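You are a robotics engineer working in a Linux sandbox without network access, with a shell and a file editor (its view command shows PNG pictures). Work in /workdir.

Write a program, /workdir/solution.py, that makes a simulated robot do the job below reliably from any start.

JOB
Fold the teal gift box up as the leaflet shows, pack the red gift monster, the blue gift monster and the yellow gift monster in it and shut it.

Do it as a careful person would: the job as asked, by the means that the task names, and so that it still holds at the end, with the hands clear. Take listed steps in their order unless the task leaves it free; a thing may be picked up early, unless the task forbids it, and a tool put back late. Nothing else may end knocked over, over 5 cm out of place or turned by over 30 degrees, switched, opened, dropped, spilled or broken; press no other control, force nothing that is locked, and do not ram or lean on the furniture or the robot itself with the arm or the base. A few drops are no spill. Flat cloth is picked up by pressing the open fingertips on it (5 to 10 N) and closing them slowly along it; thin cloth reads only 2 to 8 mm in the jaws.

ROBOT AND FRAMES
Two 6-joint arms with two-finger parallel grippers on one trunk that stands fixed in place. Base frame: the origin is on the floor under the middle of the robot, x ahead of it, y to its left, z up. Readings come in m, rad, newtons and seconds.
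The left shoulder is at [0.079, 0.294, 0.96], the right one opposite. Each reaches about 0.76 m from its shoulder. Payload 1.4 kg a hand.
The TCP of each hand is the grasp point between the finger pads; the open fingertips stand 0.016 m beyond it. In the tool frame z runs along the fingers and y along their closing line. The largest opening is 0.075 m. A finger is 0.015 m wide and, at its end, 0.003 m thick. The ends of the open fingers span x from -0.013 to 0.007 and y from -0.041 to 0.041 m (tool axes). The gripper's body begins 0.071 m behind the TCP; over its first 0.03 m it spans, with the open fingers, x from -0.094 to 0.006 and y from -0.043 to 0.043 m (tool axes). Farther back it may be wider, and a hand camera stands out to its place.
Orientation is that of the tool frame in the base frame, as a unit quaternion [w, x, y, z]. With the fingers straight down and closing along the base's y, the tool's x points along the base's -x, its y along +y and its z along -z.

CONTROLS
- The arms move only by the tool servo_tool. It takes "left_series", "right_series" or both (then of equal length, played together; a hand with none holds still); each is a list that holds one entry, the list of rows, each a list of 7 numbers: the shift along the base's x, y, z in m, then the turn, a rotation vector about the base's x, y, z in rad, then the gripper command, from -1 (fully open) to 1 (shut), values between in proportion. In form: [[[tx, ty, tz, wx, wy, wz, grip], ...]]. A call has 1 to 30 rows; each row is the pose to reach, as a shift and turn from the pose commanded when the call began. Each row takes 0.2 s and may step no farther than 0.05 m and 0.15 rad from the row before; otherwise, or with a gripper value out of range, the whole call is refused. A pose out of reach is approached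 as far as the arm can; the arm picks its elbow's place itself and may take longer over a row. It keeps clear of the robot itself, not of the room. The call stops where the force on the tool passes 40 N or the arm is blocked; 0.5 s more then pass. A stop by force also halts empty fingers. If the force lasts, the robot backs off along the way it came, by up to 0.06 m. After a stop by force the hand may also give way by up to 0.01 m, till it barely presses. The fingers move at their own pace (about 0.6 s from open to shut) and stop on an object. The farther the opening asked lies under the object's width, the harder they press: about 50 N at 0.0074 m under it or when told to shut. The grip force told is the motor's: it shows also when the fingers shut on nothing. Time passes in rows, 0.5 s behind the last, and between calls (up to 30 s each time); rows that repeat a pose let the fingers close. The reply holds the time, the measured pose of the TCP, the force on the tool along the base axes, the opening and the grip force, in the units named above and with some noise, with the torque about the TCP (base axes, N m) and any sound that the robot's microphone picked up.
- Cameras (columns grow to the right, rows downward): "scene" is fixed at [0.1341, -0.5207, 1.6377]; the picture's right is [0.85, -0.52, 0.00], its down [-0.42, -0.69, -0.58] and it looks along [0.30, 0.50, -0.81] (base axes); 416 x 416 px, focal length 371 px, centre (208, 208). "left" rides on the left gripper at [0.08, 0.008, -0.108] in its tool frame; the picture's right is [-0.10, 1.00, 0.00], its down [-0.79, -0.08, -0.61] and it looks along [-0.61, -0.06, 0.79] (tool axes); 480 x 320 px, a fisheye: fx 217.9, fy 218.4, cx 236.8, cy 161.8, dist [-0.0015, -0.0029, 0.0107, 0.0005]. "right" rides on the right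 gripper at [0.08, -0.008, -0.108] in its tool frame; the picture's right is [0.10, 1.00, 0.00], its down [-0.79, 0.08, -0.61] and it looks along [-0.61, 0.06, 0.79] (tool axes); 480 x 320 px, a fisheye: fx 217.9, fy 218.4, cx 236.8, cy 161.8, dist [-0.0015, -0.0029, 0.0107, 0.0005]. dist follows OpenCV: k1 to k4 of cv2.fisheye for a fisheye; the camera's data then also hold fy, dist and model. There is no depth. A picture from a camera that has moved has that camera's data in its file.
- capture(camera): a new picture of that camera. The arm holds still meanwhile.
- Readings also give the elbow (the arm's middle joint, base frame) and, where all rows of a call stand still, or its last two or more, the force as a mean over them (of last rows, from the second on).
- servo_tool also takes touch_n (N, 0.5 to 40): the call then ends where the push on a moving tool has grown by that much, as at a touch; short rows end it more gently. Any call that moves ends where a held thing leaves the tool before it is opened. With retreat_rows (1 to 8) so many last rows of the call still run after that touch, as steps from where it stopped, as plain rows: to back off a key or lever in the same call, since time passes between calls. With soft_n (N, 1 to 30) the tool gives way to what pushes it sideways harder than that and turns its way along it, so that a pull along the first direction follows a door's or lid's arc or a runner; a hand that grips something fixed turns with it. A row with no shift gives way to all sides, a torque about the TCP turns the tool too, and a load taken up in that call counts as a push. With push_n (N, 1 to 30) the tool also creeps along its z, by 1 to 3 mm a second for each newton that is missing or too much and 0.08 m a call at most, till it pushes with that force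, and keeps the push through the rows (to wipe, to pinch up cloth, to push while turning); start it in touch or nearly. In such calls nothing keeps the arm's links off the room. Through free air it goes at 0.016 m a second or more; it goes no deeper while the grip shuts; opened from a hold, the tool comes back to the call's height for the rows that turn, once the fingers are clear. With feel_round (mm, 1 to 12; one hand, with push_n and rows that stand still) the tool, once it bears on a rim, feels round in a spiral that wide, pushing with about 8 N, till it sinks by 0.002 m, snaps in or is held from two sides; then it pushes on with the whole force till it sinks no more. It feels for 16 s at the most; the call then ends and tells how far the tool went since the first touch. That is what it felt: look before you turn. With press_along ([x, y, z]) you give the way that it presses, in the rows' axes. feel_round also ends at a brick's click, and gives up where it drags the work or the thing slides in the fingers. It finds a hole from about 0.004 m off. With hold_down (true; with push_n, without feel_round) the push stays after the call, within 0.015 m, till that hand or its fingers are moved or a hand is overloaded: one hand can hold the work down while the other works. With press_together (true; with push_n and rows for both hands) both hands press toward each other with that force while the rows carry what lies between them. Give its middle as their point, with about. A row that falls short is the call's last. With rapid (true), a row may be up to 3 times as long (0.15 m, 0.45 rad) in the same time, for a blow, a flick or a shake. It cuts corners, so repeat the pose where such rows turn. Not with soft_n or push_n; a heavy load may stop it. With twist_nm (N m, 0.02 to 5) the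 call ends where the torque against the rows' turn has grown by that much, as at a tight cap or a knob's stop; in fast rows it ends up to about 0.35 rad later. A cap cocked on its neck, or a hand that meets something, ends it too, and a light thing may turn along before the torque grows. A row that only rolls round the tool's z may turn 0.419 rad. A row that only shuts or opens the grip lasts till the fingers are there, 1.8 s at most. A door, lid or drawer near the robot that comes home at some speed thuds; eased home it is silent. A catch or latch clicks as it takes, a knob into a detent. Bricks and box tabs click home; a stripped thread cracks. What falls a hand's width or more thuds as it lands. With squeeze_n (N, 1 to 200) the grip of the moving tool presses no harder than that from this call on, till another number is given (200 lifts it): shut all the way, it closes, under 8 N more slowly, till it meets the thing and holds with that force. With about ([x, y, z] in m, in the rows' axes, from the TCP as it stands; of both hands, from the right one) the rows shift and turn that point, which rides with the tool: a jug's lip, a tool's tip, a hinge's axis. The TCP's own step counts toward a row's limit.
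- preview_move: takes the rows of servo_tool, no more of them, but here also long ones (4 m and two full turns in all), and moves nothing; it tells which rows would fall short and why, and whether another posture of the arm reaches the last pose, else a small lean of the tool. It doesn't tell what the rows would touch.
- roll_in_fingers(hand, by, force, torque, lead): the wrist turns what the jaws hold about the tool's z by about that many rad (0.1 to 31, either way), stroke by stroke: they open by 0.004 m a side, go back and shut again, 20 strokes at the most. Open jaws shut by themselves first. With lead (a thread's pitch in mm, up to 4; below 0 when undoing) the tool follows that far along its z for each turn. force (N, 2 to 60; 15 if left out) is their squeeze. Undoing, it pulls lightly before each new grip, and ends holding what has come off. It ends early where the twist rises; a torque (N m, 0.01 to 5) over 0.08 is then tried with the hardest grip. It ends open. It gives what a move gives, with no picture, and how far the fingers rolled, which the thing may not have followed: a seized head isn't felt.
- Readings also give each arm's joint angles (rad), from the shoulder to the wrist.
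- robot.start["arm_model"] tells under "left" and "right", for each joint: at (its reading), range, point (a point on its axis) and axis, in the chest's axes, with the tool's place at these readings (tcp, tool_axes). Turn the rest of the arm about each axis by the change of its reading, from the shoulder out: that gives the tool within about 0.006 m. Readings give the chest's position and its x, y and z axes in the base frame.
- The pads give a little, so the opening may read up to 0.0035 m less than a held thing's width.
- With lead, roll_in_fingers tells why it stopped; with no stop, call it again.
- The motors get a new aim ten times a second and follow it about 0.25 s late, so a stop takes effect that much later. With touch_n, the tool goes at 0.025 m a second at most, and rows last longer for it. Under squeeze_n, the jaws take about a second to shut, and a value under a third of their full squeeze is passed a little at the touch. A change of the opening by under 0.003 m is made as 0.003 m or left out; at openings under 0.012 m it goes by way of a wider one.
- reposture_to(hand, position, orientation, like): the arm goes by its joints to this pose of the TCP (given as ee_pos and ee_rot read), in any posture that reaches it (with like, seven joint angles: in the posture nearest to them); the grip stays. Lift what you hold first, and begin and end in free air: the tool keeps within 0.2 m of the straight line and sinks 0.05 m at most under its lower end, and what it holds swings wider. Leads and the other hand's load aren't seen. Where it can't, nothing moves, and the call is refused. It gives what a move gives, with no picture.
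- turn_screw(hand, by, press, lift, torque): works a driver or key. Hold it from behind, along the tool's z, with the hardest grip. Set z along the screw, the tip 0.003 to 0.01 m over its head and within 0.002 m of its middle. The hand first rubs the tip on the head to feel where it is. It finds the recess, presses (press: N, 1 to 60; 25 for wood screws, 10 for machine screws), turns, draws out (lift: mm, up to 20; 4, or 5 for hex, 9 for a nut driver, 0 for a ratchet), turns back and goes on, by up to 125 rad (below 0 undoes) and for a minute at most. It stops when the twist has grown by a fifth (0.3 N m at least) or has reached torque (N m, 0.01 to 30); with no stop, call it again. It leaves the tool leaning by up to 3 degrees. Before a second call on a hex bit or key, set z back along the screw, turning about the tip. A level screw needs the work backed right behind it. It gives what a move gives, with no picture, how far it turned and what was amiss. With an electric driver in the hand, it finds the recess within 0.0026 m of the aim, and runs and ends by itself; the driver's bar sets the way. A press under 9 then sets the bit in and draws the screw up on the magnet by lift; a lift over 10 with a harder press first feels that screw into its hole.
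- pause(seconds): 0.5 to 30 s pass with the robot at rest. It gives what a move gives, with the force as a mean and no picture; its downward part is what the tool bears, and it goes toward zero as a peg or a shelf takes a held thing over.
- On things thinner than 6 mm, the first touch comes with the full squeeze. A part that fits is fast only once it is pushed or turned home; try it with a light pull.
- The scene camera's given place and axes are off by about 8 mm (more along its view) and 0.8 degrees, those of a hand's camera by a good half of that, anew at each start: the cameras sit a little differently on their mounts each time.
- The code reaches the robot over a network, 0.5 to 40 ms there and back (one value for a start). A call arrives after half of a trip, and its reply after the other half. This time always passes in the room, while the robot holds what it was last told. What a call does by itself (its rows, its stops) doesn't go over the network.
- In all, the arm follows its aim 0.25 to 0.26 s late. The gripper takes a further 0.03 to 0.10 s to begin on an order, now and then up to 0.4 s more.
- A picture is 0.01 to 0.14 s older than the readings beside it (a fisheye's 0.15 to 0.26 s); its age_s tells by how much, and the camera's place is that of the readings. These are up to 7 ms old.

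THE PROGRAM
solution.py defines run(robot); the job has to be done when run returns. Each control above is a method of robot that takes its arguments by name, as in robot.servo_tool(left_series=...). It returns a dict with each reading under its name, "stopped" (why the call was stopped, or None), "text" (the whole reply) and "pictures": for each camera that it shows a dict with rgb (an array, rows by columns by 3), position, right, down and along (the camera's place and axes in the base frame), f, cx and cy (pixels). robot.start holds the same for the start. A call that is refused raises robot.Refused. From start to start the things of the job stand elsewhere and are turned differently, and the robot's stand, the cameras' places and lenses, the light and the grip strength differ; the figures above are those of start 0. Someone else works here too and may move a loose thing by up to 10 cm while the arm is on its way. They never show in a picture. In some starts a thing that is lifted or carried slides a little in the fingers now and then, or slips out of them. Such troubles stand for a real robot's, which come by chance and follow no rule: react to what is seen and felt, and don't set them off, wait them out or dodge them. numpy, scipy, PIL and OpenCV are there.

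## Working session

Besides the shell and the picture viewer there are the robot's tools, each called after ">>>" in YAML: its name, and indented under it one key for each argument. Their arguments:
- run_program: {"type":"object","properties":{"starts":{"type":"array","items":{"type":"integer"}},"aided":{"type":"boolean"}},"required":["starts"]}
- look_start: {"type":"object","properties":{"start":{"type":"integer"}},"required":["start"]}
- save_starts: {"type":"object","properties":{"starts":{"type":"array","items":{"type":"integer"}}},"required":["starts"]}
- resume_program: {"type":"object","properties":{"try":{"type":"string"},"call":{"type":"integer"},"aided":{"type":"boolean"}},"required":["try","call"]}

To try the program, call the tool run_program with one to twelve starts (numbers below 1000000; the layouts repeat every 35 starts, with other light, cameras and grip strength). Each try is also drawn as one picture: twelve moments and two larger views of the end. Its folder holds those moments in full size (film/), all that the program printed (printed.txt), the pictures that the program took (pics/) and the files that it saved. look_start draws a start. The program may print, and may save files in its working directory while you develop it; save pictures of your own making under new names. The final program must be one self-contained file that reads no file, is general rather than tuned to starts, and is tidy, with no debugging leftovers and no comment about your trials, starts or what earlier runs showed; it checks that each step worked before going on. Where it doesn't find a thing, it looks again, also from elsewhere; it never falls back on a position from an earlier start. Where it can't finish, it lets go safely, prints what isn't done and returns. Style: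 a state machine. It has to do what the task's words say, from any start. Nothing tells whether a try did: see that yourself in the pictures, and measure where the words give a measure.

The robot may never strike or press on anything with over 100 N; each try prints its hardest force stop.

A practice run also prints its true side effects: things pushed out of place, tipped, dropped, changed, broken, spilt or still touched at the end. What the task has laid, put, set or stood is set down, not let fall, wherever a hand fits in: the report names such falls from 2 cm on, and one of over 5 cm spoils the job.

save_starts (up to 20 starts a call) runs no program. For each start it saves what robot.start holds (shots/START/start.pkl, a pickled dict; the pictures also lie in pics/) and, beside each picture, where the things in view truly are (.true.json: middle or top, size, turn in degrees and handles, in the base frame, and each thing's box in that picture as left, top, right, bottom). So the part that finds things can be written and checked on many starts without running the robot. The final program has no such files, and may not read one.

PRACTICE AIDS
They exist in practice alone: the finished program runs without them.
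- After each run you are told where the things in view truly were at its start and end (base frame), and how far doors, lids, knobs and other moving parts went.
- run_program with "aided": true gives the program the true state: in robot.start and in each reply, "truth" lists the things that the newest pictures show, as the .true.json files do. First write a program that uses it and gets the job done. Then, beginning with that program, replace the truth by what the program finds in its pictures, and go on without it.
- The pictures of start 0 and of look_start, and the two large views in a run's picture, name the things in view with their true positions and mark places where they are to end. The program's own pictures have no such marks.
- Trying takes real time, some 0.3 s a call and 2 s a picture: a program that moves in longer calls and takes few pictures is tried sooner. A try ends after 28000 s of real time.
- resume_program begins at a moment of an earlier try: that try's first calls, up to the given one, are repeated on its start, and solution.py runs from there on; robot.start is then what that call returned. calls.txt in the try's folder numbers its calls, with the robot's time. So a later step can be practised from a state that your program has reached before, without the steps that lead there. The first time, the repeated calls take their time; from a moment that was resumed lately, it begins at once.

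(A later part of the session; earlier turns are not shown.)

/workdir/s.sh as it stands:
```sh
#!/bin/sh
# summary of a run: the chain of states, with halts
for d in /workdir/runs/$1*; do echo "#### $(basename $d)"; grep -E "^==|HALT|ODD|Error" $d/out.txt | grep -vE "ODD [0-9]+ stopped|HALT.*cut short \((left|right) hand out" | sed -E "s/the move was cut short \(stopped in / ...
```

>>> run_program:
  starts: [41,58,59,60,62,63,65,67,56,50]
  aided: true

```text
start 41: the program ran to its end; ended at 762 s after 491 calls; force stops 0; side effects: jumper was pushed out of place; picture: runs/090_start41/film.png
truly, at the start (base frame, m): teal gift box middle [0.508, 0.072, 0.741], turned -35.0 degrees; gift monster middle [0.544, -0.208, 0.76], turned 69.0 degrees; teal gift box inside top [0.509, 0.073, 0.743], turned -35.0 degrees; gift monster middle [0.468, -0.18, 0.759], turned 69.0 degrees; gift monster middle [0.393, -0.152, 0.76], turned 69.0 degrees; teal gift box left front ear middle [0.357, 0.054, 0.741], turned to -0.0 degrees (shut 90.0, open 0.0); teal gift box left side middle [0.414, 0.136, 0.741], turned to 0.0 degrees (shut 90.0, open 0.0); teal gift box front wall middle [0.452, -0.01, 0.741], turned to -0.0 degrees (shut 90.0, open 0.0); teal gift box wall top middle [0.436, -0.033, 0.741], turned to -0.0 degrees (shut 90.0, open 0.0); teal gift box inner wall middle [0.42, -0.055, 0.741], turned to -0.0 degrees (shut 90.0, open 0.0); teal gift box left back ear middle [0.47, 0.217, 0.741], turned to 0.0 degrees (shut 90.0, open 0.0); teal gift box back wall middle [0.564, 0.153, 0.741], turned to -0.0 degrees (shut 90.0, open 0.0); teal gift box left lid wing middle [0.534, 0.291, 0.741], turned to 0.0 degrees (shut 90.0, open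 0.0); teal gift box right front ear middle [0.544, -0.075, 0.741], turned to -0.0 degrees (shut 90.0, open 0.0); teal gift box right side middle [0.601, 0.007, 0.741], turned to 0.0 degrees (shut 90.0, open 0.0); gift tray middle [0.469, -0.18, 0.745], turned 69.0 degrees
truly, at the end (base frame, m): teal gift box back wall middle [0.376, 0.238, 0.766], turned to 87.6 degrees (shut 90.0, open 0.0); teal gift box wall top middle [0.357, 0.094, 0.791], turned to 86.2 degrees (shut 90.0, open 0.0); teal gift box lid middle [0.367, 0.171, 0.787], turned to 95.1 degrees (shut 90.0, open 0.0); teal gift box left lid wing middle [0.285, 0.179, 0.768], turned to 94.0 degrees (shut 90.0, open 0.0); teal gift box front wall middle [0.357, 0.09, 0.766], turned to 89.5 degrees (shut 90.0, open 0.0); teal gift box inner wall middle [0.358, 0.097, 0.767], turned to 94.1 degrees (shut 90.0, open 0.0); orange jumper middle [0.424, 0.046, 0.779], its own corners (two of the hem, then the upper outer ends) [[0.577, 0.035, 0.745], [0.502, -0.21, 0.751], [0.386, -0.023, 0.746], [0.433, 0.068, 0.77]], the middle of its top edge [0.423, 0.047, 0.743], 29% lying open; teal gift box left side middle [0.279, 0.175, 0.766], turned to 91.0 degrees (shut 90.0, open 0.0); teal gift box right side middle [0.454, 0.153, 0.766], turned to 91.5 degrees (shut 90.0, open 0.0); gift tray middle [0.469, -0.18, 0.745], turned 69.0 degrees
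truly, parts that move: teal gift box left front ear turns from 90 (shut) to 0 (open) degrees: -0 at the start, -78.9 to 172 on the way, 89.6 at the end; teal gift box left side turns from 90 (shut) to 0 (open) degrees: 0 at the start, -2.8 to 161.2 on the way, 91 at the end; teal gift box front wall turns from 90 (shut) to 0 (open) degrees: -0 at the start, -0 to 90.6 on the way, 89.5 at the end; teal gift box wall top turns from 90 (shut) to 0 (open) degrees: -0 at the start, -0 to 98 on the way, 86.2 at the end; teal gift box inner wall turns from 90 (shut) to 0 (open) degrees: -0 at the start, -0 to 110.8 on the way, 94.1 at the end; teal gift box left back ear turns from 90 (shut) to 0 (open) degrees: 0 at the start, -78.8 to 172 on the way, 89.5 at the end; teal gift box back wall turns from 90 (shut) to 0 (open) degrees: -0 at the start, -2.2 to 90.5 on the way, 87.6 at the end; teal gift box left lid wing turns from 90 (shut) to 0 (open) degrees: 0 at the start, -0.1 to 172 on the way, 94 at the end

start 58: the program ran to its end; ended at 636 s after 385 calls; force stops 0; side effects: none; picture: runs/090_start58/film.png
truly, at the start (base frame, m): teal gift box middle [0.439, 0.131, 0.741], turned 6.0 degrees; gift monster middle [0.392, -0.147, 0.76], turned -88.0 degrees; teal gift box inside top [0.439, 0.132, 0.743], turned 6.0 degrees; gift monster middle [0.473, -0.145, 0.759], turned -88.0 degrees; gift monster middle [0.553, -0.143, 0.76], turned -88.0 degrees; gift tray middle [0.472, -0.145, 0.745], turned -88.0 degrees; teal gift box inner wall middle [0.456, -0.023, 0.741], turned to -0.0 degrees (shut 90.0, open 0.0); teal gift box left side middle [0.326, 0.118, 0.741], turned to 0.0 degrees (shut 90.0, open 0.0); teal gift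 box left front ear middle [0.337, 0.019, 0.741], turned to -0.0 degrees (shut 90.0, open 0.0); teal gift box wall top middle [0.453, 0.005, 0.741], turned to -0.0 degrees (shut 90.0, open 0.0); teal gift box left back ear middle [0.315, 0.215, 0.741], turned to 0.0 degrees (shut 90.0, open 0.0); teal gift box front wall middle [0.45, 0.032, 0.741], turned to -0.0 degrees (shut 90.0, open 0.0); teal gift box back wall middle [0.428, 0.229, 0.741], turned to -0.0 degrees (shut 90.0, open 0.0); teal gift box left lid wing middle [0.314, 0.313, 0.741], turned to 0.0 degrees (shut 90.0, open 0.0); teal gift box right front ear middle [0.563, 0.044, 0.741], turned to -0.0 degrees (shut 90.0, open 0.0); teal gift box lid middle [0.417, 0.322, 0.741], turned to 0.0 degrees (shut 90.0, open 0.0)
truly, at the end (base frame, m): teal gift box wall top middle [0.4, -0.027, 0.791], turned to 83.5 degrees (shut 90.0, open 0.0); teal gift box front wall middle [0.4, -0.031, 0.766], turned to 89.5 degrees (shut 90.0, open 0.0); teal gift box inner wall middle [0.4, -0.024, 0.767], turned to 95.6 degrees (shut 90.0, open 0.0); teal gift box back wall middle [0.404, 0.119, 0.766], turned to 87.6 degrees (shut 90.0, open 0.0); teal gift box lid middle [0.402, 0.051, 0.787], turned to 95.1 degrees (shut 90.0, open 0.0); teal gift box left side middle [0.314, 0.046, 0.766], turned to 91.6 degrees (shut 90.0, open 0.0); teal gift box left lid wing middle [0.319, 0.05, 0.769], turned to 95.1 degrees (shut 90.0, open 0.0); gift tray middle [0.472, -0.145, 0.745], turned -88.0 degrees; teal gift box right side middle [0.49, 0.041, 0.766], turned to 91.5 degrees (shut 90.0, open 0.0)
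truly, parts that move: teal gift box inner wall turns from 90 (shut) to 0 (open) degrees: -0 at the start, -0 to 110 on the way, 95.6 at the end; teal gift box left side turns from 90 (shut) to 0 (open) degrees: 0 at the start, -2.7 to 161.1 on the way, 91.6 at the end; teal gift box left front ear turns from 90 (shut) to 0 (open) degrees: -0 at the start, -78.8 to 172 on the way, 89.6 at the end; teal gift box wall top turns from 90 (shut) to 0 (open) degrees: -0 at the start, -0 to 97.9 on the way, 83.5 at the end; teal gift box left back ear turns from 90 (shut) to 0 (open) degrees: 0 at the start, -78.9 to 172.1 on the way, 89.5 at the end; teal gift box front wall turns from 90 (shut) to 0 (open) degrees: -0 at the start, -0 to 90.6 on the way, 89.5 at the end; teal gift box back wall turns from 90 (shut) to 0 (open) degrees: -0 at the start, -2.1 to 90.5 on the way, 87.6 at the end; teal gift box left lid wing turns from 90 (shut) to 0 (open) degrees: 0 at the start, 0 to 172 on the way, 95.1 at the end

start 59: the program ran to its end; ended at 831 s after 507 calls; force stops 0; side effects: none; picture: runs/090_start59/film.png
truly, at the start (base frame, m): teal gift box middle [0.328, 0.09, 0.741], turned 17.0 degrees; gift monster middle [0.379, -0.163, 0.76], turned -146.0 degrees; teal gift box inside top [0.327, 0.091, 0.743], turned 17.0 degrees; gift monster middle [0.424, -0.23, 0.759], turned -146.0 degrees; gift monster middle [0.469, -0.296, 0.76], turned -146.0 degrees; teal gift box left side middle [0.219, 0.056, 0.741], turned to 0.0 degrees (shut 90.0, open 0.0); teal gift box left front ear middle [0.249, -0.039, 0.741], turned to -0.0 degrees (shut 90.0, open 0.0); teal gift box front wall middle [0.357, -0.005, 0.741], turned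 to -0.0 degrees (shut 90.0, open 0.0); teal gift box wall top middle [0.365, -0.031, 0.741], turned to -0.0 degrees (shut 90.0, open 0.0); teal gift box inner wall middle [0.374, -0.057, 0.741], turned to -0.0 degrees (shut 90.0, open 0.0); teal gift box left back ear middle [0.19, 0.15, 0.741], turned to 0.0 degrees (shut 90.0, open 0.0); teal gift box back wall middle [0.298, 0.184, 0.741], turned to -0.0 degrees (shut 90.0, open 0.0); teal gift box right side middle [0.436, 0.124, 0.741], turned to -0.0 degrees (shut 90.0, open 0.0); teal gift box right front ear middle [0.466, 0.028, 0.741], turned to -0.0 degrees (shut 90.0, open 0.0); gift tray middle [0.423, -0.229, 0.745], turned -146.0 degrees; teal gift box right back ear middle [0.407, 0.217, 0.741], turned to 0.0 degrees (shut 90.0, open 0.0)
truly, at the end (base frame, m): teal gift box wall top middle [0.418, -0.039, 0.791], turned to 83.2 degrees (shut 90.0, open 0.0); teal gift box back wall middle [0.421, 0.107, 0.766], turned to 87.6 degrees (shut 90.0, open 0.0); teal gift box front wall middle [0.418, -0.042, 0.766], turned to 89.5 degrees (shut 90.0, open 0.0); teal gift box inner wall middle [0.418, -0.035, 0.767], turned to 95.9 degrees (shut 90.0, open 0.0); teal gift box lid middle [0.42, 0.039, 0.787], turned to 95.1 degrees (shut 90.0, open 0.0); teal gift box left lid wing middle [0.337, 0.039, 0.769], turned to 94.4 degrees (shut 90.0, open 0.0); teal gift box left side middle [0.331, 0.034, 0.766], turned to 90.4 degrees (shut 90.0, open 0.0); gift tray middle [0.423, -0.229, 0.745], turned -146.0 degrees; teal gift box right side middle [0.508, 0.03, 0.766], turned to 91.6 degrees (shut 90.0, open 0.0)
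truly, parts that move: teal gift box left side turns from 90 (shut) to 0 (open) degrees: 0 at the start, -3.8 to 161.2 on the way, 90.4 at the end; teal gift box left front ear turns from 90 (shut) to 0 (open) degrees: -0 at the start, -78.9 to 172 on the way, 89.6 at the end; teal gift box front wall turns from 90 (shut) to 0 (open) degrees: -0 at the start, -0 to 90.7 on the way, 89.5 at the end; teal gift box wall top turns from 90 (shut) to 0 (open) degrees: -0 at the start, -0.1 to 98.5 on the way, 83.2 at the end; teal gift box inner wall turns from 90 (shut) to 0 (open) degrees: -0 at the start, -0 to 109.2 on the way, 95.9 at the end; teal gift box left back ear turns from 90 (shut) to 0 (open) degrees: 0 at the start, -78.9 to 172.1 on the way, 89.5 at the end; teal gift box back wall turns from 90 (shut) to 0 (open) degrees: -0 at the start, -2.6 to 90.5 on the way, 87.6 at the end; teal gift box right side turns from 90 (shut) to 0 (open) degrees: -0 at the start, -0.1 to 160.4 on the way, 91.6 at the end

start 60: the program ran to its end; ended at 476 s after 270 calls; force stops 0; side effects: none; picture: runs/090_start60/film.png
truly, at the start (base frame, m): teal gift box middle [0.327, 0.198, 0.741], turned 4.0 degrees; gift monster middle [0.435, -0.256, 0.76], turned 17.0 degrees; teal gift box inside top [0.327, 0.2, 0.743], turned 4.0 degrees; gift monster middle [0.411, -0.178, 0.759], turned 17.0 degrees; gift monster middle [0.387, -0.102, 0.76], turned 17.0 degrees; teal gift box front wall middle [0.334, 0.1, 0.741], turned to -0.0 degrees (shut 90.0, open 0.0); teal gift box wall top middle [0.336, 0.072, 0.741], turned to -0.0 degrees (shut 90.0, open 0.0); teal gift box inner wall middle [0.338, 0.045, 0.741], turned to -0.0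 degrees (shut 90.0, open 0.0); teal gift box left front ear middle [0.221, 0.091, 0.741], turned to -0.0 degrees (shut 90.0, open 0.0); teal gift box left side middle [0.214, 0.19, 0.741], turned to 0.0 degrees (shut 90.0, open 0.0); teal gift box right front ear middle [0.448, 0.107, 0.741], turned to -0.0 degrees (shut 90.0, open 0.0); teal gift box right side middle [0.441, 0.207, 0.741], turned to 0.0 degrees (shut 90.0, open 0.0); gift tray middle [0.411, -0.179, 0.745], turned 17.0 degrees; teal gift box back wall middle [0.32, 0.297, 0.741], turned to -0.0 degrees (shut 90.0, open 0.0); teal gift box left back ear middle [0.207, 0.288, 0.741], turned to 0.0 degrees (shut 90.0, open 0.0); teal gift box right back ear middle [0.434, 0.305, 0.741], turned to 0.0 degrees (shut 90.0, open 0.0)
truly, at the end (base frame, m): teal gift box middle [0.375, 0.115, 0.741], turned -63.0 degrees; gift monster middle [0.435, -0.256, 0.76], turned 17.0 degrees; teal gift box inside top [0.376, 0.116, 0.743], turned -63.0 degrees; gift monster middle [0.411, -0.178, 0.759], turned 17.0 degrees; gift monster middle [0.387, -0.102, 0.76], turned 17.0 degrees; teal gift box right front ear middle [0.34, 0.03, 0.766], turned to 91.7 degrees (shut 90.0, open 0.0); teal gift box right side middle [0.415, 0.036, 0.766], turned to 90.5 degrees (shut 90.0, open 0.0); teal gift box inner wall middle [0.253, 0.053, 0.791], turned to 0.8 degrees (shut 90.0, open 0.0); teal gift box wall top middle [0.272, 0.063, 0.774], turned to 0.6 degrees (shut 90.0, open 0.0); teal gift box left side middle [0.335, 0.194, 0.766], turned to 91.9 degrees (shut 90.0, open 0.0); teal gift box left back ear middle [0.411, 0.202, 0.765], turned to 88.3 degrees (shut 90.0, open 0.0); teal gift box front wall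 middle [0.291, 0.073, 0.757], turned to 37.9 degrees (shut 90.0, open 0.0); teal gift box right back ear middle [0.465, 0.093, 0.766], turned to 90.9 degrees (shut 90.0, open 0.0); teal gift box left front ear middle [0.286, 0.136, 0.765], turned to 92.1 degrees (shut 90.0, open 0.0); teal gift box left lid wing middle [0.502, 0.296, 0.742], turned to 0.5 degrees (shut 90.0, open 0.0); teal gift box back wall middle [0.463, 0.16, 0.742], turned to 0.0 degrees (shut 90.0, open 0.0)
truly, parts that move: teal gift box front wall turns from 90 (shut) to 0 (open) degrees: -0 at the start, -0 to 81.2 on the way, 37.9 at the end; teal gift box wall top turns from 90 (shut) to 0 (open) degrees: -0 at the start, -0 to 6.5 on the way, 0.6 at the end; teal gift box inner wall turns from 90 (shut) to 0 (open) degrees: -0 at the start, -0 to 5.3 on the way, 0.8 at the end; teal gift box left front ear turns from 90 (shut) to 0 (open) degrees: -0 at the start, -78.9 to 172 on the way, 92.1 at the end; teal gift box left side turns from 90 (shut) to 0 (open) degrees: 0 at the start, -2.9 to 161.4 on the way, 91.9 at the end; teal gift box right front ear turns from 90 (shut) to 0 (open) degrees: -0 at the start, -76.1 to 172 on the way, 91.7 at the end; teal gift box right side turns from 90 (shut) to 0 (open) degrees: 0 at the start, -0.1 to 160.2 on the way, 90.5 at the end; teal gift box back wall turns from 90 (shut) to 0 (open) degrees: -0 at the start, -1.9 to 3.2 on the way, 0 at the end

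start 62: the program ran to its end; ended at 676 s after 407 calls; force stops 0; side effects: none; picture: runs/090_start62/film.png
truly, at the start (base frame, m): teal gift box middle [0.522, 0.28, 0.741], turned -31.0 degrees; gift monster middle [0.555, -0.149, 0.76], turned 65.0 degrees; teal gift box inside top [0.523, 0.281, 0.743], turned -31.0 degrees; gift monster middle [0.481, -0.115, 0.759], turned 65.0 degrees; gift monster middle [0.408, -0.082, 0.76], turned 65.0 degrees; teal gift box left front ear middle [0.373, 0.251, 0.741], turned to -0.0 degrees (shut 90.0, open 0.0); teal gift box inner wall middle [0.443, 0.147, 0.741], turned to -0.0 degrees (shut 90.0, open 0.0); teal gift box wall top middle [0.457, 0.17, 0.741], turned to -0.0 degrees (shut 90.0, open 0.0); teal gift box front wall middle [0.472, 0.194, 0.741], turned to -0.0 degrees (shut 90.0, open 0.0); teal gift box left side middle [0.424, 0.337, 0.741], turned to 0.0 degrees (shut 90.0, open 0.0); teal gift box left back ear middle [0.474, 0.422, 0.741], turned to 0.0 degrees (shut 90.0, open 0.0); teal gift box right front ear middle [0.569, 0.136, 0.741], turned to -0.0 degrees (shut 90.0, open 0.0); teal gift box back wall middle [0.572, 0.365, 0.741], turned to -0.0 degrees (shut 90.0, open 0.0); teal gift box right side middle [0.62, 0.222, 0.741], turned to 0.0 degrees (shut 90.0, open 0.0); teal gift box left lid wing middle [0.532, 0.5, 0.741], turned to 0.0 degrees (shut 90.0, open 0.0); teal gift box right back ear middle [0.669, 0.306, 0.741], turned to 0.0 degrees (shut 90.0, open 0.0)
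truly, at the end (base frame, m): teal gift box wall top middle [0.393, 0.006, 0.791], turned to 83.4 degrees (shut 90.0, open 0.0); teal gift box front wall middle [0.393, 0.003, 0.766], turned to 89.5 degrees (shut 90.0, open 0.0); teal gift box back wall middle [0.4, 0.152, 0.766], turned to 87.6 degrees (shut 90.0, open 0.0); teal gift box inner wall middle [0.393, 0.01, 0.767], turned to 95.7 degrees (shut 90.0, open 0.0); teal gift box lid flap middle [0.393, 0.014, 0.765], turned to 85.2 degrees (shut 90.0, open 0.0); teal gift box lid middle [0.397, 0.084, 0.788], turned to 94.5 degrees (shut 90.0, open 0.0); teal gift box left lid wing middle [0.314, 0.086, 0.769], turned to 94.5 degrees (shut 90.0, open 0.0); teal gift box left side middle [0.308, 0.081, 0.766], turned to 91.3 degrees (shut 90.0, open 0.0); gift tray middle [0.482, -0.116, 0.745], turned 65.0 degrees; teal gift box right side middle [0.485, 0.073, 0.766], turned to 91.4 degrees (shut 90.0, open 0.0)
truly, parts that move: teal gift box left front ear turns from 90 (shut) to 0 (open) degrees: -0 at the start, -78.9 to 172 on the way, 89.6 at the end; teal gift box inner wall turns from 90 (shut) to 0 (open) degrees: -0 at the start, -0 to 110.3 on the way, 95.7 at the end; teal gift box wall top turns from 90 (shut) to 0 (open) degrees: -0 at the start, -0 to 97.2 on the way, 83.4 at the end; teal gift box front wall turns from 90 (shut) to 0 (open) degrees: -0 at the start, -0 to 90.6 on the way, 89.5 at the end; teal gift box left side turns from 90 (shut) to 0 (open) degrees: 0 at the start, -2.8 to 161.2 on the way, 91.3 at the end; teal gift box left back ear turns from 90 (shut) to 0 (open) degrees: 0 at the start, -78.8 to 172.1 on the way, 89.5 at the end; teal gift box right front ear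 turns from 90 (shut) to 0 (open) degrees: -0 at the start, -77.9 to 172 on the way, 89.6 at the end; teal gift box back wall turns from 90 (shut) to 0 (open) degrees: -0 at the start, -2 to 90.5 on the way, 87.6 at the end

start 63: the program ran to its end; ended at 398 s after 114 calls; force stops 0; side effects: none; picture: runs/090_start63/film.png
truly, at the start (base frame, m): teal gift box middle [0.335, 0.264, 0.741], turned -22.0 degrees; gift monster middle [0.47, -0.03, 0.76], turned 161.0 degrees; teal gift box inside top [0.336, 0.265, 0.743], turned -22.0 degrees; gift monster middle [0.443, -0.106, 0.759], turned 161.0 degrees; gift monster middle [0.417, -0.182, 0.76], turned 161.0 degrees; teal gift box front wall middle [0.299, 0.172, 0.741], turned to -0.0 degrees (shut 90.0, open 0.0); teal gift box wall top middle [0.289, 0.146, 0.741], turned to -0.0 degrees (shut 90.0, open 0.0); teal gift box right side middle [0.441, 0.222, 0.741], turned to 0.0 degrees (shut 90.0, open 0.0); teal gift box right front ear middle [0.404, 0.129, 0.741], turned to -0.0 degrees (shut 90.0, open 0.0); teal gift box inner wall middle [0.279, 0.12, 0.741], turned to -0.0 degrees (shut 90.0, open 0.0); teal gift box left side middle [0.23, 0.305, 0.741], turned to 0.0 degrees (shut 90.0, open 0.0); teal gift box left front ear middle [0.193, 0.213, 0.741], turned to -0.0 degrees (shut 90.0, open 0.0); teal gift box back wall middle [0.372, 0.355, 0.741], turned to -0.0 degrees (shut 90.0, open 0.0); teal gift box right back ear middle [0.477, 0.313, 0.741], turned to 0.0 degrees (shut 90.0, open 0.0); teal gift box left back ear middle [0.266, 0.397, 0.741], turned to 0.0 degrees (shut 90.0, open 0.0); teal gift box lid middle [0.406, 0.442, 0.741], turned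 to 0.0 degrees (shut 90.0, open 0.0)
truly, at the end (base frame, m): teal gift box middle [0.352, 0.262, 0.741], turned -85.0 degrees; gift monster middle [0.47, -0.03, 0.76], turned 161.0 degrees; teal gift box inside top [0.353, 0.262, 0.743], turned -85.0 degrees; gift monster middle [0.443, -0.106, 0.759], turned 161.0 degrees; gift monster middle [0.417, -0.182, 0.76], turned 161.0 degrees; teal gift box right side middle [0.361, 0.149, 0.742], turned to 0.0 degrees (shut 90.0, open 0.0); teal gift box right front ear middle [0.261, 0.141, 0.742], turned to 0.0 degrees (shut 90.0, open 0.0); teal gift box left side middle [0.342, 0.375, 0.742], turned to 0.0 degrees (shut 90.0, open 0.0); teal gift box left back ear middle [0.44, 0.383, 0.742], turned to 0.2 degrees (shut 90.0, open 0.0); teal gift box left front ear middle [0.243, 0.367, 0.742], turned to 0.0 degrees (shut 90.0, open 0.0); teal gift box right back ear middle [0.459, 0.157, 0.742], turned to 0.1 degrees (shut 90.0, open 0.0); teal gift box front wall middle [0.253, 0.254, 0.742], turned to 0.0 degrees (shut 90.0, open 0.0); teal gift box wall top middle [0.225, 0.252, 0.742], turned to -0.1 degrees (shut 90.0, open 0.0); teal gift box back wall middle [0.45, 0.27, 0.742], turned to 0.0 degrees (shut 90.0, open 0.0); teal gift box inner wall middle [0.198, 0.249, 0.742], turned to 0.2 degrees (shut 90.0, open 0.0); teal gift box left lid wing middle [0.538, 0.381, 0.742], turned to 0.0 degrees (shut 90.0, open 0.0)
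truly, parts that move: teal gift box front wall turns from 90 (shut) to 0 (open) degrees: -0 at the start, -0.1 to -0 on the way, 0 at the end; teal gift box wall top turns from 90 (shut) to 0 (open) degrees: -0 at the start, -0.1 to -0 on the way, -0.1 at the end; teal gift box right side turns from 90 (shut) to 0 (open) degrees: 0 at the start, 0 to 0 on the way, 0 at the end; teal gift box right front ear turns from 90 (shut) to 0 (open) degrees: -0 at the start, -0.1 to -0 on the way, 0 at the end; teal gift box inner wall turns from 90 (shut) to 0 (open) degrees: -0 at the start, -0 to 0.2 on the way, 0.2 at the end; teal gift box left side turns from 90 (shut) to 0 (open) degrees: 0 at the start, -0.1 to 0.1 on the way, 0 at the end; teal gift box left front ear turns from 90 (shut) to 0 (open) degrees: -0 at the start, -0 to 0.1 on the way, 0 at the end; teal gift box back wall turns from 90 (shut) to 0 (open) degrees: -0 at the start, -0 to -0 on the way, 0 at the end

start 65: the program ran to its end; ended at 562 s after 362 calls; force stops 2, the hardest at 40 N; side effects: none; picture: runs/090_start65/film.png
truly, at the start (base frame, m): teal gift box middle [0.369, 0.122, 0.741], turned -128.0 degrees; gift monster middle [0.582, -0.205, 0.76], turned 93.0 degrees; teal gift box inside top [0.37, 0.121, 0.743], turned -128.0 degrees; gift monster middle [0.501, -0.209, 0.759], turned 93.0 degrees; gift monster middle [0.421, -0.214, 0.76], turned 93.0 degrees; teal gift box right side middle [0.299, 0.032, 0.741], turned to 0.0 degrees (shut 90.0, open 0.0); teal gift box front wall middle [0.291, 0.182, 0.741], turned to -0.0 degrees (shut 90.0, open 0.0); teal gift box right front ear middle [0.22, 0.093, 0.741], turned to -0.0 degrees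 (shut 90.0, open 0.0); teal gift box wall top middle [0.269, 0.199, 0.741], turned to -0.0 degrees (shut 90.0, open 0.0); teal gift box inner wall middle [0.247, 0.216, 0.741], turned to -0.0 degrees (shut 90.0, open 0.0); teal gift box back wall middle [0.447, 0.061, 0.741], turned to -0.0 degrees (shut 90.0, open 0.0); teal gift box right back ear middle [0.377, -0.028, 0.741], turned to 0.0 degrees (shut 90.0, open 0.0); teal gift box left side middle [0.438, 0.211, 0.741], turned to 0.0 degrees (shut 90.0, open 0.0); teal gift box left front ear middle [0.359, 0.273, 0.741], turned to -0.0 degrees (shut 90.0, open 0.0); teal gift box left back ear middle [0.516, 0.151, 0.741], turned to 0.0 degrees (shut 90.0, open 0.0); teal gift box lid middle [0.521, 0.004, 0.741], turned to 0.0 degrees (shut 90.0, open 0.0)
truly, at the end (base frame, m): teal gift box middle [0.417, 0.074, 0.741], turned -6.0 degrees; gift monster middle [0.582, -0.205, 0.76], turned 93.0 degrees; teal gift box inside top [0.418, 0.076, 0.743], turned -6.0 degrees; gift monster middle [0.501, -0.209, 0.759], turned 93.0 degrees; gift monster middle [0.421, -0.214, 0.76], turned 93.0 degrees; teal gift box lid flap middle [0.441, 0.307, 0.857], turned to 60.7 degrees (shut 90.0, open 0.0); teal gift box left lid wing middle [0.352, 0.251, 0.819], turned to 95.4 degrees (shut 90.0, open 0.0); teal gift box wall top middle [0.41, 0.004, 0.791], turned to 85.4 degrees (shut 90.0, open 0.0); teal gift box lid middle [0.435, 0.249, 0.802], turned to 0.1 degrees (shut 90.0, open 0.0); teal gift box front wall middle [0.41, 0.001, 0.766], turned to 89.4 degrees (shut 90.0, open 0.0); teal gift box inner wall middle [0.411, 0.008, 0.767], turned to 93.7 degrees (shut 90.0, open 0.0); teal gift box right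 lid wing middle [0.517, 0.234, 0.819], turned to 94.0 degrees (shut 90.0, open 0.0); teal gift box left back ear middle [0.364, 0.151, 0.765], turned to 90.9 degrees (shut 90.0, open 0.0); teal gift box left side middle [0.33, 0.083, 0.766], turned to 91.5 degrees (shut 90.0, open 0.0); teal gift box back wall middle [0.427, 0.169, 0.754], turned to 30.8 degrees (shut 90.0, open 0.0); teal gift box right side middle [0.505, 0.066, 0.766], turned to 91.5 degrees (shut 90.0, open 0.0)
truly, parts that move: teal gift box right side turns from 90 (shut) to 0 (open) degrees: 0 at the start, -0.1 to 160.2 on the way, 91.5 at the end; teal gift box front wall turns from 90 (shut) to 0 (open) degrees: -0 at the start, -0 to 90.7 on the way, 89.4 at the end; teal gift box right front ear turns from 90 (shut) to 0 (open) degrees: -0 at the start, -76 to 172 on the way, 89.6 at the end; teal gift box wall top turns from 90 (shut) to 0 (open) degrees: -0 at the start, -0 to 98.2 on the way, 85.4 at the end; teal gift box inner wall turns from 90 (shut) to 0 (open) degrees: -0 at the start, -0 to 110 on the way, 93.7 at the end; teal gift box back wall turns from 90 (shut) to 0 (open) degrees: -0 at the start, -2 to 84.7 on the way, 30.8 at the end; teal gift box right back ear turns from 90 (shut) to 0 (open) degrees: 0 at the start, -76 to 172 on the way, 90.4 at the end; teal gift box left side turns from 90 (shut) to 0 (open) degrees: 0 at the start, -1.3 to 161.2 on the way, 91.5 at the end

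start 67: the program ran to its end; ended at 665 s after 405 calls; force stops 0; side effects: none; picture: runs/090_start67/film.png
truly, at the start (base frame, m): teal gift box middle [0.437, 0.215, 0.741], turned 10.0 degrees; gift monster middle [0.258, -0.001, 0.76], turned -164.0 degrees; teal gift box inside top [0.437, 0.216, 0.743], turned 10.0 degrees; gift monster middle [0.281, -0.079, 0.759], turned -164.0 degrees; gift monster middle [0.304, -0.155, 0.76], turned -164.0 degrees; teal gift box left side middle [0.325, 0.195, 0.741], turned to 0.0 degrees (shut 90.0, open 0.0); teal gift box back wall middle [0.42, 0.312, 0.741], turned to -0.0 degrees (shut 90.0, open 0.0); teal gift box left back ear middle [0.309, 0.292, 0.741], turned to 0.0 degrees (shut 90.0, open 0.0); gift tray middle [0.281, -0.078, 0.745], turned -164.0 degrees; teal gift box front wall middle [0.454, 0.117, 0.741], turned to -0.0 degrees (shut 90.0, open 0.0); teal gift box left front ear middle [0.343, 0.097, 0.741], turned to -0.0 degrees (shut 90.0, open 0.0); teal gift box lid middle [0.404, 0.404, 0.741], turned to 0.0 degrees (shut 90.0, open 0.0); teal gift box right side middle [0.549, 0.234, 0.741], turned to 0.0 degrees (shut 90.0, open 0.0); teal gift box wall top middle [0.459, 0.09, 0.741], turned to -0.0 degrees (shut 90.0, open 0.0); teal gift box left lid wing middle [0.302, 0.389, 0.741], turned to 0.0 degrees (shut 90.0, open 0.0); teal gift box right back ear middle [0.532, 0.331, 0.741], turned to 0.0 degrees (shut 90.0, open 0.0)
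truly, at the end (base frame, m): teal gift box wall top middle [0.432, -0.014, 0.791], turned to 82.5 degrees (shut 90.0, open 0.0); teal gift box front wall middle [0.432, -0.017, 0.766], turned to 89.5 degrees (shut 90.0, open 0.0); teal gift box inner wall middle [0.432, -0.01, 0.767], turned to 96.6 degrees (shut 90.0, open 0.0); teal gift box back wall middle [0.43, 0.133, 0.766], turned to 87.6 degrees (shut 90.0, open 0.0); teal gift box lid middle [0.431, 0.064, 0.787], turned to 95.0 degrees (shut 90.0, open 0.0); gift tray middle [0.281, -0.084, 0.745], turned -164.0 degrees; teal gift box left side middle [0.342, 0.056, 0.766], turned to 89.8 degrees (shut 90.0, open 0.0); teal gift box left lid wing middle [0.348, 0.061, 0.769], turned to 95.1 degrees (shut 90.0, open 0.0); teal gift box right side middle [0.519, 0.059, 0.766], turned to 91.5 degrees (shut 90.0, open 0.0); orange jumper middle [0.613, -0.387, 0.769], its own corners (two of the hem, then the upper outer ends) [[0.719, -0.394, 0.744], [0.515, -0.457, 0.743], [0.559, -0.398, 0.743], [0.61, -0.336, 0.743]], the middle of its top edge [0.644, -0.441, 0.741], 17% lying open; gift box leaflet middle [0.826, 0.218, 0.873], turned -85.0 degrees
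truly, parts that move: teal gift box left side turns from 90 (shut) to 0 (open) degrees: 0 at the start, -1.4 to 161.4 on the way, 89.8 at the end; teal gift box back wall turns from 90 (shut) to 0 (open) degrees: -0 at the start, -2.5 to 90.6 on the way, 87.6 at the end; teal gift box left back ear turns from 90 (shut) to 0 (open) degrees: 0 at the start, -78.9 to 172.1 on the way, 89.4 at the end; teal gift box front wall turns from 90 (shut) to 0 (open) degrees: -0 at the start, -0 to 91 on the way, 89.5 at the end; teal gift box left front ear turns from 90 (shut) to 0 (open) degrees: -0 at the start, -78.9 to 172 on the way, 89.6 at the end; teal gift box lid turns from 90 (shut) to 0 (open) degrees: 0 at the start, -0.6 to 95 on the way, 95 at the end; teal gift box right side turns from 90 (shut) to 0 (open) degrees: 0 at the start, -0.1 to 144.2 on the way, 91.5 at the end; teal gift box wall top turns from 90 (shut) to 0 (open) degrees: -0 at the start, -0.1 to 98.2 on the way, 82.5 at the end

start 56: the program ran to its end; ended at 656 s after 403 calls; force stops 0; side effects: none; picture: runs/090_start56/film.png
truly, at the start (base frame, m): teal gift box middle [0.341, 0.238, 0.741], turned 5.0 degrees; gift monster middle [0.494, -0.134, 0.76], turned 71.0 degrees; teal gift box inside top [0.34, 0.24, 0.743], turned 5.0 degrees; gift monster middle [0.417, -0.109, 0.759], turned 72.0 degrees; gift monster middle [0.341, -0.084, 0.76], turned 72.0 degrees; teal gift box front wall middle [0.349, 0.14, 0.741], turned to -0.0 degrees (shut 90.0, open 0.0); teal gift box wall top middle [0.352, 0.112, 0.741], turned to -0.0 degrees (shut 90.0, open 0.0); teal gift box inner wall middle [0.354, 0.085, 0.741], turned to -0.0 degrees (shut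 90.0, open 0.0); teal gift box right side middle [0.454, 0.249, 0.741], turned to 0.0 degrees (shut 90.0, open 0.0); teal gift box left side middle [0.227, 0.228, 0.741], turned to 0.0 degrees (shut 90.0, open 0.0); teal gift box right front ear middle [0.463, 0.149, 0.741], turned to -0.0 degrees (shut 90.0, open 0.0); teal gift box left front ear middle [0.236, 0.129, 0.741], turned to -0.0 degrees (shut 90.0, open 0.0); teal gift box back wall middle [0.332, 0.337, 0.741], turned to -0.0 degrees (shut 90.0, open 0.0); teal gift box right back ear middle [0.445, 0.346, 0.741], turned to 0.0 degrees (shut 90.0, open 0.0); teal gift box left back ear middle [0.219, 0.326, 0.741], turned to 0.0 degrees (shut 90.0, open 0.0); teal gift box lid middle [0.323, 0.43, 0.741], turned to 0.0 degrees (shut 90.0, open 0.0)
truly, at the end (base frame, m): teal gift box wall top middle [0.417, -0.003, 0.791], turned to 83.7 degrees (shut 90.0, open 0.0); teal gift box front wall middle [0.416, -0.006, 0.766], turned to 89.5 degrees (shut 90.0, open 0.0); teal gift box inner wall middle [0.418, 0.001, 0.767], turned to 95.4 degrees (shut 90.0, open 0.0); teal gift box back wall middle [0.445, 0.14, 0.766], turned to 87.6 degrees (shut 90.0, open 0.0); gift tray middle [0.418, -0.109, 0.745], turned 71.0 degrees; teal gift box lid middle [0.432, 0.074, 0.787], turned to 95.1 degrees (shut 90.0, open 0.0); teal gift box left lid wing middle [0.35, 0.088, 0.769], turned to 94.3 degrees (shut 90.0, open 0.0); teal gift box left side middle [0.344, 0.084, 0.766], turned to 91.4 degrees (shut 90.0, open 0.0); teal gift box right side middle [0.517, 0.05, 0.766], turned to 91.5 degrees (shut 90.0, open 0.0); orange jumper middle [0.613, -0.387, 0.769], its own corners (two of the hem, then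 the upper outer ends) [[0.719, -0.394, 0.744], [0.515, -0.458, 0.743], [0.559, -0.398, 0.743], [0.61, -0.336, 0.743]], the middle of its top edge [0.644, -0.442, 0.741], 17% lying open; gift box leaflet middle [0.826, 0.286, 0.873], turned -86.0 degrees
truly, parts that move: teal gift box front wall turns from 90 (shut) to 0 (open) degrees: -0 at the start, -0.3 to 90.6 on the way, 89.5 at the end; teal gift box wall top turns from 90 (shut) to 0 (open) degrees: -0 at the start, -0 to 97.8 on the way, 83.7 at the end; teal gift box inner wall turns from 90 (shut) to 0 (open) degrees: -0 at the start, -0 to 110.6 on the way, 95.4 at the end; teal gift box right side turns from 90 (shut) to 0 (open) degrees: 0 at the start, -0.1 to 160.3 on the way, 91.5 at the end; teal gift box left side turns from 90 (shut) to 0 (open) degrees: 0 at the start, -3 to 161.1 on the way, 91.4 at the end; teal gift box right front ear turns from 90 (shut) to 0 (open) degrees: -0 at the start, -76.4 to 172 on the way, 89.6 at the end; teal gift box left front ear turns from 90 (shut) to 0 (open) degrees: -0 at the start, -78.9 to 172 on the way, 89.6 at the end; teal gift box back wall turns from 90 (shut) to 0 (open) degrees: -0 at the start, -1.9 to 90.5 on the way, 87.6 at the end

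start 50: the program ran to its end; ended at 681 s after 412 calls; force stops 1, the hardest at 40 N; side effects: none; picture: runs/090_start50/film.png
truly, at the start (base frame, m): teal gift box middle [0.329, 0.015, 0.741], turned -14.0 degrees; gift monster middle [0.328, -0.256, 0.76], turned -69.0 degrees; teal gift box inside top [0.329, 0.016, 0.743], turned -14.0 degrees; gift monster middle [0.403, -0.227, 0.759], turned -69.0 degrees; gift monster middle [0.478, -0.198, 0.76], turned -69.0 degrees; teal gift box left side middle [0.218, 0.042, 0.741], turned to -0.0 degrees (shut 90.0, open 0.0); teal gift box front wall middle [0.305, -0.081, 0.741], turned to -0.0 degrees (shut 90.0, open 0.0); teal gift box back wall middle [0.352, 0.11, 0.741], turned to -0.0 degrees (shut 90.0, open 0.0); teal gift box left front ear middle [0.194, -0.055, 0.741], turned to -0.0 degrees (shut 90.0, open 0.0); teal gift box left back ear middle [0.242, 0.137, 0.741], turned to 0.0 degrees (shut 90.0, open 0.0); teal gift box wall top middle [0.298, -0.108, 0.741], turned to -0.0 degrees (shut 90.0, open 0.0); teal gift box inner wall middle [0.291, -0.135, 0.741], turned to -0.0 degrees (shut 90.0, open 0.0); teal gift box right side middle [0.439, -0.013, 0.741], turned to 0.0 degrees (shut 90.0, open 0.0); teal gift box right front ear middle [0.415, -0.11, 0.741], turned to -0.0 degrees (shut 90.0, open 0.0); teal gift box right back ear middle [0.462, 0.083, 0.741], turned to 0.0 degrees (shut 90.0, open 0.0); teal gift box lid middle [0.375, 0.201, 0.741], turned to 0.0 degrees (shut 90.0, open 0.0)
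truly, at the end (base frame, m): teal gift box wall top middle [0.405, -0.047, 0.791], turned to 83.3 degrees (shut 90.0, open 0.0); teal gift box front wall middle [0.405, -0.05, 0.766], turned to 89.5 degrees (shut 90.0, open 0.0); teal gift box inner wall middle [0.405, -0.043, 0.767], turned to 95.8 degrees (shut 90.0, open 0.0); teal gift box back wall middle [0.42, 0.099, 0.766], turned to 87.6 degrees (shut 90.0, open 0.0); teal gift box lid middle [0.413, 0.031, 0.788], turned to 94.7 degrees (shut 90.0, open 0.0); teal gift box left lid wing middle [0.33, 0.037, 0.769], turned to 94.3 degrees (shut 90.0, open 0.0); teal gift box left side middle [0.324, 0.033, 0.766], turned to 90.2 degrees (shut 90.0, open 0.0); gift tray middle [0.403, -0.227, 0.745], turned -69.0 degrees; teal gift box right side middle [0.5, 0.015, 0.766], turned to 91.6 degrees (shut 90.0, open 0.0)
truly, parts that move: teal gift box left side turns from 90 (shut) to 0 (open) degrees: -0 at the start, -2.6 to 161.4 on the way, 90.2 at the end; teal gift box front wall turns from 90 (shut) to 0 (open) degrees: -0 at the start, -0 to 90.7 on the way, 89.5 at the end; teal gift box back wall turns from 90 (shut) to 0 (open) degrees: -0 at the start, -2.4 to 90.6 on the way, 87.6 at the end; teal gift box left front ear turns from 90 (shut) to 0 (open) degrees: -0 at the start, -78.9 to 172 on the way, 89.6 at the end; teal gift box left back ear turns from 90 (shut) to 0 (open) degrees: 0 at the start, -78.8 to 172 on the way, 89.5 at the end; teal gift box wall top turns from 90 (shut) to 0 (open) degrees: -0 at the start, -0 to 98.8 on the way, 83.3 at the end; teal gift box inner wall turns from 90 (shut) to 0 (open) degrees: -0 at the start, -0 to 110.1 on the way, 95.8 at the end; teal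 gift box right side turns from 90 (shut) to 0 (open) degrees: 0 at the start, -0.1 to 160.9 on the way, 91.6 at the end
```

```bash
cd /workdir; ./s.sh 090 1300
```

```text
#### 090_start41
push@19 push@28 study@37 sides@52 pSL@75 pSR@89 tELf@104 fELf@114 fELb@126 tERf@139 fERf@149 fERb@161 tip@174 FW@183 seat@217 FW@242 [255 cc] drag@260 rWL@269 pWL@281 rWR@292 pWR@304 drag@315 BW@325 LF@334 red@343 blue@363 yellow@382 shut@402 yellow@420 [475 the box cannot be made out] [489 the box cannot be made out] 
== END ('inspect',) after call 491 t=762.1 box [366 164 741] -7 t0? FW=90 WT=86 IW=94 BW=88 LID=95 LF=83? LS=91 LFE=90? LBE=90? LLW=94 RS=92 RFE=90? RBE=90? RLW=94?
#### 090_start50
push@19 push@28 study@37 sides@52 pSL@75 [81 row 2 (left hand): F 40 N ] pSL@89 pSR@104 tELf@119 tELf@129 fELf@139 fELb@151 tERf@163 fERf@173 fERb@187 drag@201 tip@210 FW@219 [237 cc] drag@242 rWL@251 pWL@263 rWR@274 pWR@286 drag@297 BW@307 LF@316 red@325 blue@345 yellow@365 shut@385 [388 the box is not as it was] shut@394 
== END ('done',) after call 412 t=681.4 box [412  24 741] -6 t0 FW=90 WT=83 IW=96 BW=88 LID=95 LF=85 LS=90 LFE=90 LBE=90 LLW=94 RS=92? RFE=90 RBE=90 RLW=94?
#### 090_start56
push@15 push@24 push@33 study@42 sides@54 [69 the right arm would come too near something at [375.  31. 813.]] push@75 sides@84 pSL@107 pSR@121 tELf@135 fELf@145 fELb@158 tERf@171 fERf@181 fERb@193 tip@206 FW@215 [233 cc] drag@238 rWL@247 pWL@259 rWR@270 pWR@282 drag@293 BW@303 LF@312 red@321 blue@342 yellow@364 shut@385 
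== END ('done',) after call 403 t=656.1 box [431  67 741] -11 t0 FW=90 WT=84 IW=95 BW=88 LID=95 LF=85? LS=91 LFE=90? LBE=90 LLW=94 RS=92 RFE=90? RBE=90 RLW=94
#### 090_start58
push@19 push@28 study@37 sides@49 pSL@72 pSR@87 tELf@103 fELf@113 fELb@125 tERf@138 fERf@148 fERb@161 tip@175 FW@184 [200 cc] drag@205 rWL@214 pWL@226 rWR@237 pWR@249 drag@260 BW@270 drag@279 LF@288 red@297 blue@317 yellow@337 drag@357 shut@367 
== END ('done',) after call 385 t=635.9 box [402  44 741] -1 t0 FW=90 WT=84 IW=96 BW=88 LID=95 LF=85? LS=92 LFE=90 LBE=90 LLW=95 RS=92? RFE=90? RBE=90 RLW=95?
#### 090_start59
push@19 push@28 push@37 push@46 push@55 push@64 study@73 sides@88 pSL@111 pSR@126 tELf@141 fELf@151 fELb@163 tERf@175 fERf@185 fERb@199 drag@212 tip@221 FW@230 [248 cc] drag@253 rWL@262 pWL@274 rWR@285 pWR@297 drag@308 BW@318 LF@327 red@336 blue@356 yellow@376 shut@396 [399 the box is not as it was] shut@405 yellow@423 [460 the yellow monster is not to be seen] yellow@465 [502 the yellow monster is not to be seen] yellow@507 
== END ('pack', 'yellow') after call 507 t=830.8 box [420  32 741] -1 t0 FW=90 WT=83 IW=96 BW=88 LID=95 LF=85 LS=90 LFE=90? LBE=90 LLW=94 RS=92? RFE=90 RBE=90? RLW=95
#### 090_start60
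push@15 push@24 push@33 push@42 push@51 study@60 sides@72 pSL@95 pSR@111 tELf@125 fELf@135 fELb@148 tERf@160 fERf@170 fERb@182 drag@195 tip@204 FW@213 [217 {'left  (row 9: the arm would meet the robot's body; short by 0.003 m and 0.] FW@225 [229 {'left  (row 4: the arm would meet the robot's body; short by 0.009 m and 0.] drag@237 FW@247 [252 {'left  (row 16: the arm would meet the other arm; short by 0.004 m and 0.0 ] [253 {'right  (row 1: the arm would meet the other arm; short by 0.035 m and 0.08] drag@260 FW@270 
== END ('FW',) after call 270 t=475.6 box [375 115 741] -63 t0 FW=38 LS=92 LFE=92 LBE=88 RS=90 RFE=92 RBE=91
#### 090_start62
push@19 push@28 push@37 study@46 sides@58 pSL@81 pSR@95 tELf@109 fELf@119 fELb@131 tERf@143 fERf@153 fERb@165 drag@178 tip@187 FW@196 [212 cc] drag@217 rWL@226 pWL@238 drag@249 rWR@258 pWR@270 pWR@281 drag@292 BW@302 LF@311 red@320 drag@340 blue@349 yellow@369 shut@389 
== END ('done',) after call 407 t=676.3 box [396  77 741] -3 t0 FW=90 WT=83 IW=96 BW=88 LID=94 LF=85 LS=91 LFE=90 LBE=90 LLW=94 RS=91? RFE=90 RBE=90? RLW=96?
#### 090_start63
push@15 push@24 push@33 push@42 push@51 push@60 push@69 push@78 push@87 push@96 push@105 push@114 
== END ('push',) after call 114 t=397.8 box [352 262 741] -85 t0 
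#### 090_start65
push@19 [24 row 13 (right hand): F 40 N ] push@32 [37 row 10 (right hand): F 40 N ] push@45 study@54 sides@69 pSL@92 pSR@106 tELf@120 fELf@130 fELb@142 tERf@155 fERf@165 fERb@177 fERb@193 drag@206 tip@215 FW@224 [242 cc] drag@247 rWL@256 pWL@268 rWR@279 pWR@291 drag@302 BW@311 LF@320 red@329 [334 the red monster is not where it was] red@340 [345 the red monster is not where it was] red@351 [356 the red monster is not where it was] red@362 
== END ('pack', 'red') after call 362 t=562.0 box [417  74 741] -6 t0 FW=89 WT=85 IW=94 BW=31 LF=61 LS=92 LFE=90 LBE=91 LLW=95 RS=92? RFE=90? RBE=90? RLW=94
#### 090_start67
push@19 push@28 push@37 study@46 sides@61 pSL@84 pSR@98 tELf@114 fELf@124 fELb@136 tERf@149 fERf@159 fERb@171 drag@184 tip@193 FW@202 [218 cc] drag@223 rWL@232 pWL@244 drag@255 rWR@264 [270 the right hand cannot reach [535.  65. 777.]] rWR@276 pWR@288 drag@299 BW@309 LF@318 red@327 blue@347 yellow@367 shut@387 
== END ('done',) after call 405 t=665.2 box [431  57 741] 1 t0 FW=90 WT=82 IW=97 BW=88 LID=95 LF=85 LS=90 LFE=90? LBE=89 LLW=95 RS=92? RFE=90 RBE=90 RLW=94?
```

```bash
cd /workdir; for s in 41 59 65; do echo "## $s"; grep -E "MON|^== (pack|shut)|HALT|taken .*R tip" runs/090_start$s/out.txt | sed -n '/MON/,$p' | cut -c1-170 | tail -n 22; done
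```

```text
## 41
402 MON r[-45, 40] b[32, 34] y[-42, -24] ['blue', 'red', 'yellow'] | [-40, 36, 19] [32, 32, 18] [-41, -25, 19]
== shut after call 402 t=639.0
420 MON r[-41, 44] b[37, 37] y[337, -371] ['blue', 'red'] | [-41, 35, 19] [31, 32, 18] [-41, -28, 19]
== pack yellow after call 420 t=666.9
423 MON r[-41, 44] b[37, 37] ['blue', 'red'] | [-41, 35, 19] [31, 32, 18] [-41, -28, 19]
425 MON r[-41, 44] b[37, 37] ['blue', 'red'] | [-41, 35, 19] [31, 32, 18] [-41, -28, 19]
427 MON r[-41, 44] b[37, 37] ['blue', 'red'] | [-41, 35, 19] [31, 32, 18] [-41, -28, 19]
429 MON r[-41, 44] b[37, 37] ['blue', 'red'] | [-41, 35, 19] [31, 32, 18] [-41, -28, 19]
431 MON r[-41, 44] b[37, 37] ['blue', 'red'] | [-41, 35, 19] [31, 32, 18] [-41, -28, 19]
433 MON r[-41, 44] b[37, 37] ['blue', 'red'] | [-41, 35, 19] [31, 32, 18] [-41, -28, 19]
435 MON r[-41, 44] b[37, 37] ['blue', 'red'] | [-41, 35, 19] [31, 32, 18] [-41, -28, 19]
437 MON r[-41, 44] b[37, 37] ['blue', 'red'] | [-41, 35, 19] [31, 32, 18] [-41, -28, 19]
439 MON r[-41, 44] b[37, 37] ['blue', 'red'] | [-41, 35, 19] [31, 32, 18] [-41, -28, 19]
441 MON r[-41, 44] b[37, 37] ['blue', 'red'] | [-41, 35, 19] [31, 32, 18] [-41, -28, 19]
443 MON r[-41, 44] b[37, 37] ['blue', 'red'] | [-41, 35, 19] [31, 32, 18] [-41, -28, 19]
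445 MON r[-41, 44] b[37, 37] ['blue', 'red'] | [-41, 35, 19] [31, 32, 18] [-41, -28, 19]
447 MON r[-41, 44] b[37, 37] ['blue', 'red'] | [-41, 35, 19] [31, 32, 18] [-41, -28, 19]
449 MON r[-41, 44] b[37, 37] y[301, -398] ['blue', 'red'] | [-41, 35, 19] [31, 32, 18] [-41, -28, 19]
451 MON r[-41, 44] b[37, 37] y[306, -380] ['blue', 'red'] | [-41, 35, 19] [31, 32, 18] [-41, -28, 19]
455 taken 270 25: R tip(309 -381 10) err(2 -1 -2) F(-1 0 1) g12.2 | box [407  57 741] -12 t0 FW=90? WT=84 IW=95 BW=88 LID=95 LF=85 LS=91 LFE=90? LBE=90? LLW=94 RS=92 RFE=
   HALT 475 the box cannot be made out
   HALT 489 the box cannot be made out
## 59
== pack yellow after call 465 t=774.9
468 MON r[-35, 52] b[40, 50] ['blue', 'red'] | [-42, 37, 19] [36, 40, 18] [-42, -20, 19]
470 MON r[-35, 52] b[40, 50] ['blue', 'red'] | [-42, 37, 19] [36, 40, 18] [-42, -20, 19]
472 MON r[-35, 52] b[40, 50] ['blue', 'red'] | [-42, 37, 19] [36, 40, 18] [-42, -20, 19]
474 MON r[-35, 52] b[40, 50] ['blue', 'red'] | [-42, 37, 19] [36, 40, 18] [-42, -20, 19]
476 MON r[-35, 52] b[40, 50] ['blue', 'red'] | [-42, 37, 19] [36, 40, 18] [-42, -20, 19]
478 MON r[-35, 52] b[40, 50] ['blue', 'red'] | [-42, 37, 19] [36, 40, 18] [-42, -20, 19]
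480 MON r[-35, 52] b[40, 50] ['blue', 'red'] | [-42, 37, 19] [36, 40, 18] [-42, -20, 19]
482 MON r[-35, 52] b[40, 50] ['blue', 'red'] | [-42, 37, 19] [36, 40, 18] [-42, -20, 19]
484 MON r[-35, 52] b[40, 50] ['blue', 'red'] | [-42, 37, 19] [36, 40, 18] [-42, -20, 19]
486 MON r[-35, 52] b[40, 50] ['blue', 'red'] | [-42, 37, 19] [36, 40, 18] [-42, -20, 19]
488 MON r[-35, 52] b[40, 50] ['blue', 'red'] | [-42, 37, 19] [36, 40, 18] [-42, -20, 19]
490 MON r[-35, 52] b[40, 50] ['blue', 'red'] | [-42, 37, 19] [36, 40, 18] [-42, -20, 19]
492 MON r[-35, 52] b[40, 50] ['blue', 'red'] | [-42, 37, 19] [36, 40, 18] [-42, -20, 19]
494 MON r[-35, 52] b[40, 50] ['blue', 'red'] | [-42, 37, 19] [36, 40, 18] [-42, -20, 19]
496 MON r[-35, 52] b[40, 50] ['blue', 'red'] | [-42, 37, 19] [36, 40, 18] [-42, -20, 19]
498 MON r[-35, 52] b[40, 50] ['blue', 'red'] | [-42, 37, 19] [36, 40, 18] [-42, -20, 19]
500 MON r[-35, 52] b[40, 50] ['blue', 'red'] | [-42, 37, 19] [36, 40, 18] [-42, -20, 19]
502 MON r[-35, 52] b[40, 50] ['blue', 'red'] | [-42, 37, 19] [36, 40, 18] [-42, -20, 19]
   HALT 502 the yellow monster is not to be seen
507 MON r[-35, 51] b[40, 50] ['blue', 'red'] | [-42, 37, 19] [36, 40, 18] [-42, -20, 19]
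== pack yellow after call 507 t=830.8
## 65
329 MON r[186, -258] b[107, -271] y[30, -288] [] | [193, -260, 20] [113, -273, 19] [34, -286, 20]
== pack red after call 329 t=525.1
332 MON b[143, -271] y[30, -288] r[229, -257] [] | [193, -260, 20] [113, -273, 19] [34, -286, 20]
334 MON b[143, -271] y[30, -288] r[187, -269] [] | [193, -260, 20] [113, -273, 19] [34, -286, 20]
   HALT 334 the red monster is not where it was
340 MON b[107, -270] y[31, -287] r[185, -257] [] | [193, -260, 20] [113, -273, 19] [34, -286, 20]
== pack red after call 340 t=537.0
343 MON b[145, -270] y[31, -287] r[232, -256] [] | [193, -260, 20] [113, -273, 19] [34, -286, 20]
345 MON b[145, -270] y[31, -287] [] | [193, -260, 20] [113, -273, 19] [34, -286, 20]
   HALT 345 the red monster is not where it was
351 MON b[107, -271] y[29, -288] r[185, -258] [] | [193, -260, 20] [113, -273, 19] [34, -286, 20]
== pack red after call 351 t=549.1
354 MON b[140, -271] y[29, -288] r[226, -259] [] | [193, -260, 20] [113, -273, 19] [34, -286, 20]
356 MON b[140, -271] y[29, -288] [] | [193, -260, 20] [113, -273, 19] [34, -286, 20]
   HALT 356 the red monster is not where it was
362 MON b[107, -270] y[29, -288] r[186, -258] [] | [193, -260, 20] [113, -273, 19] [34, -286, 20]
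== pack red after call 362 t=562.0
```

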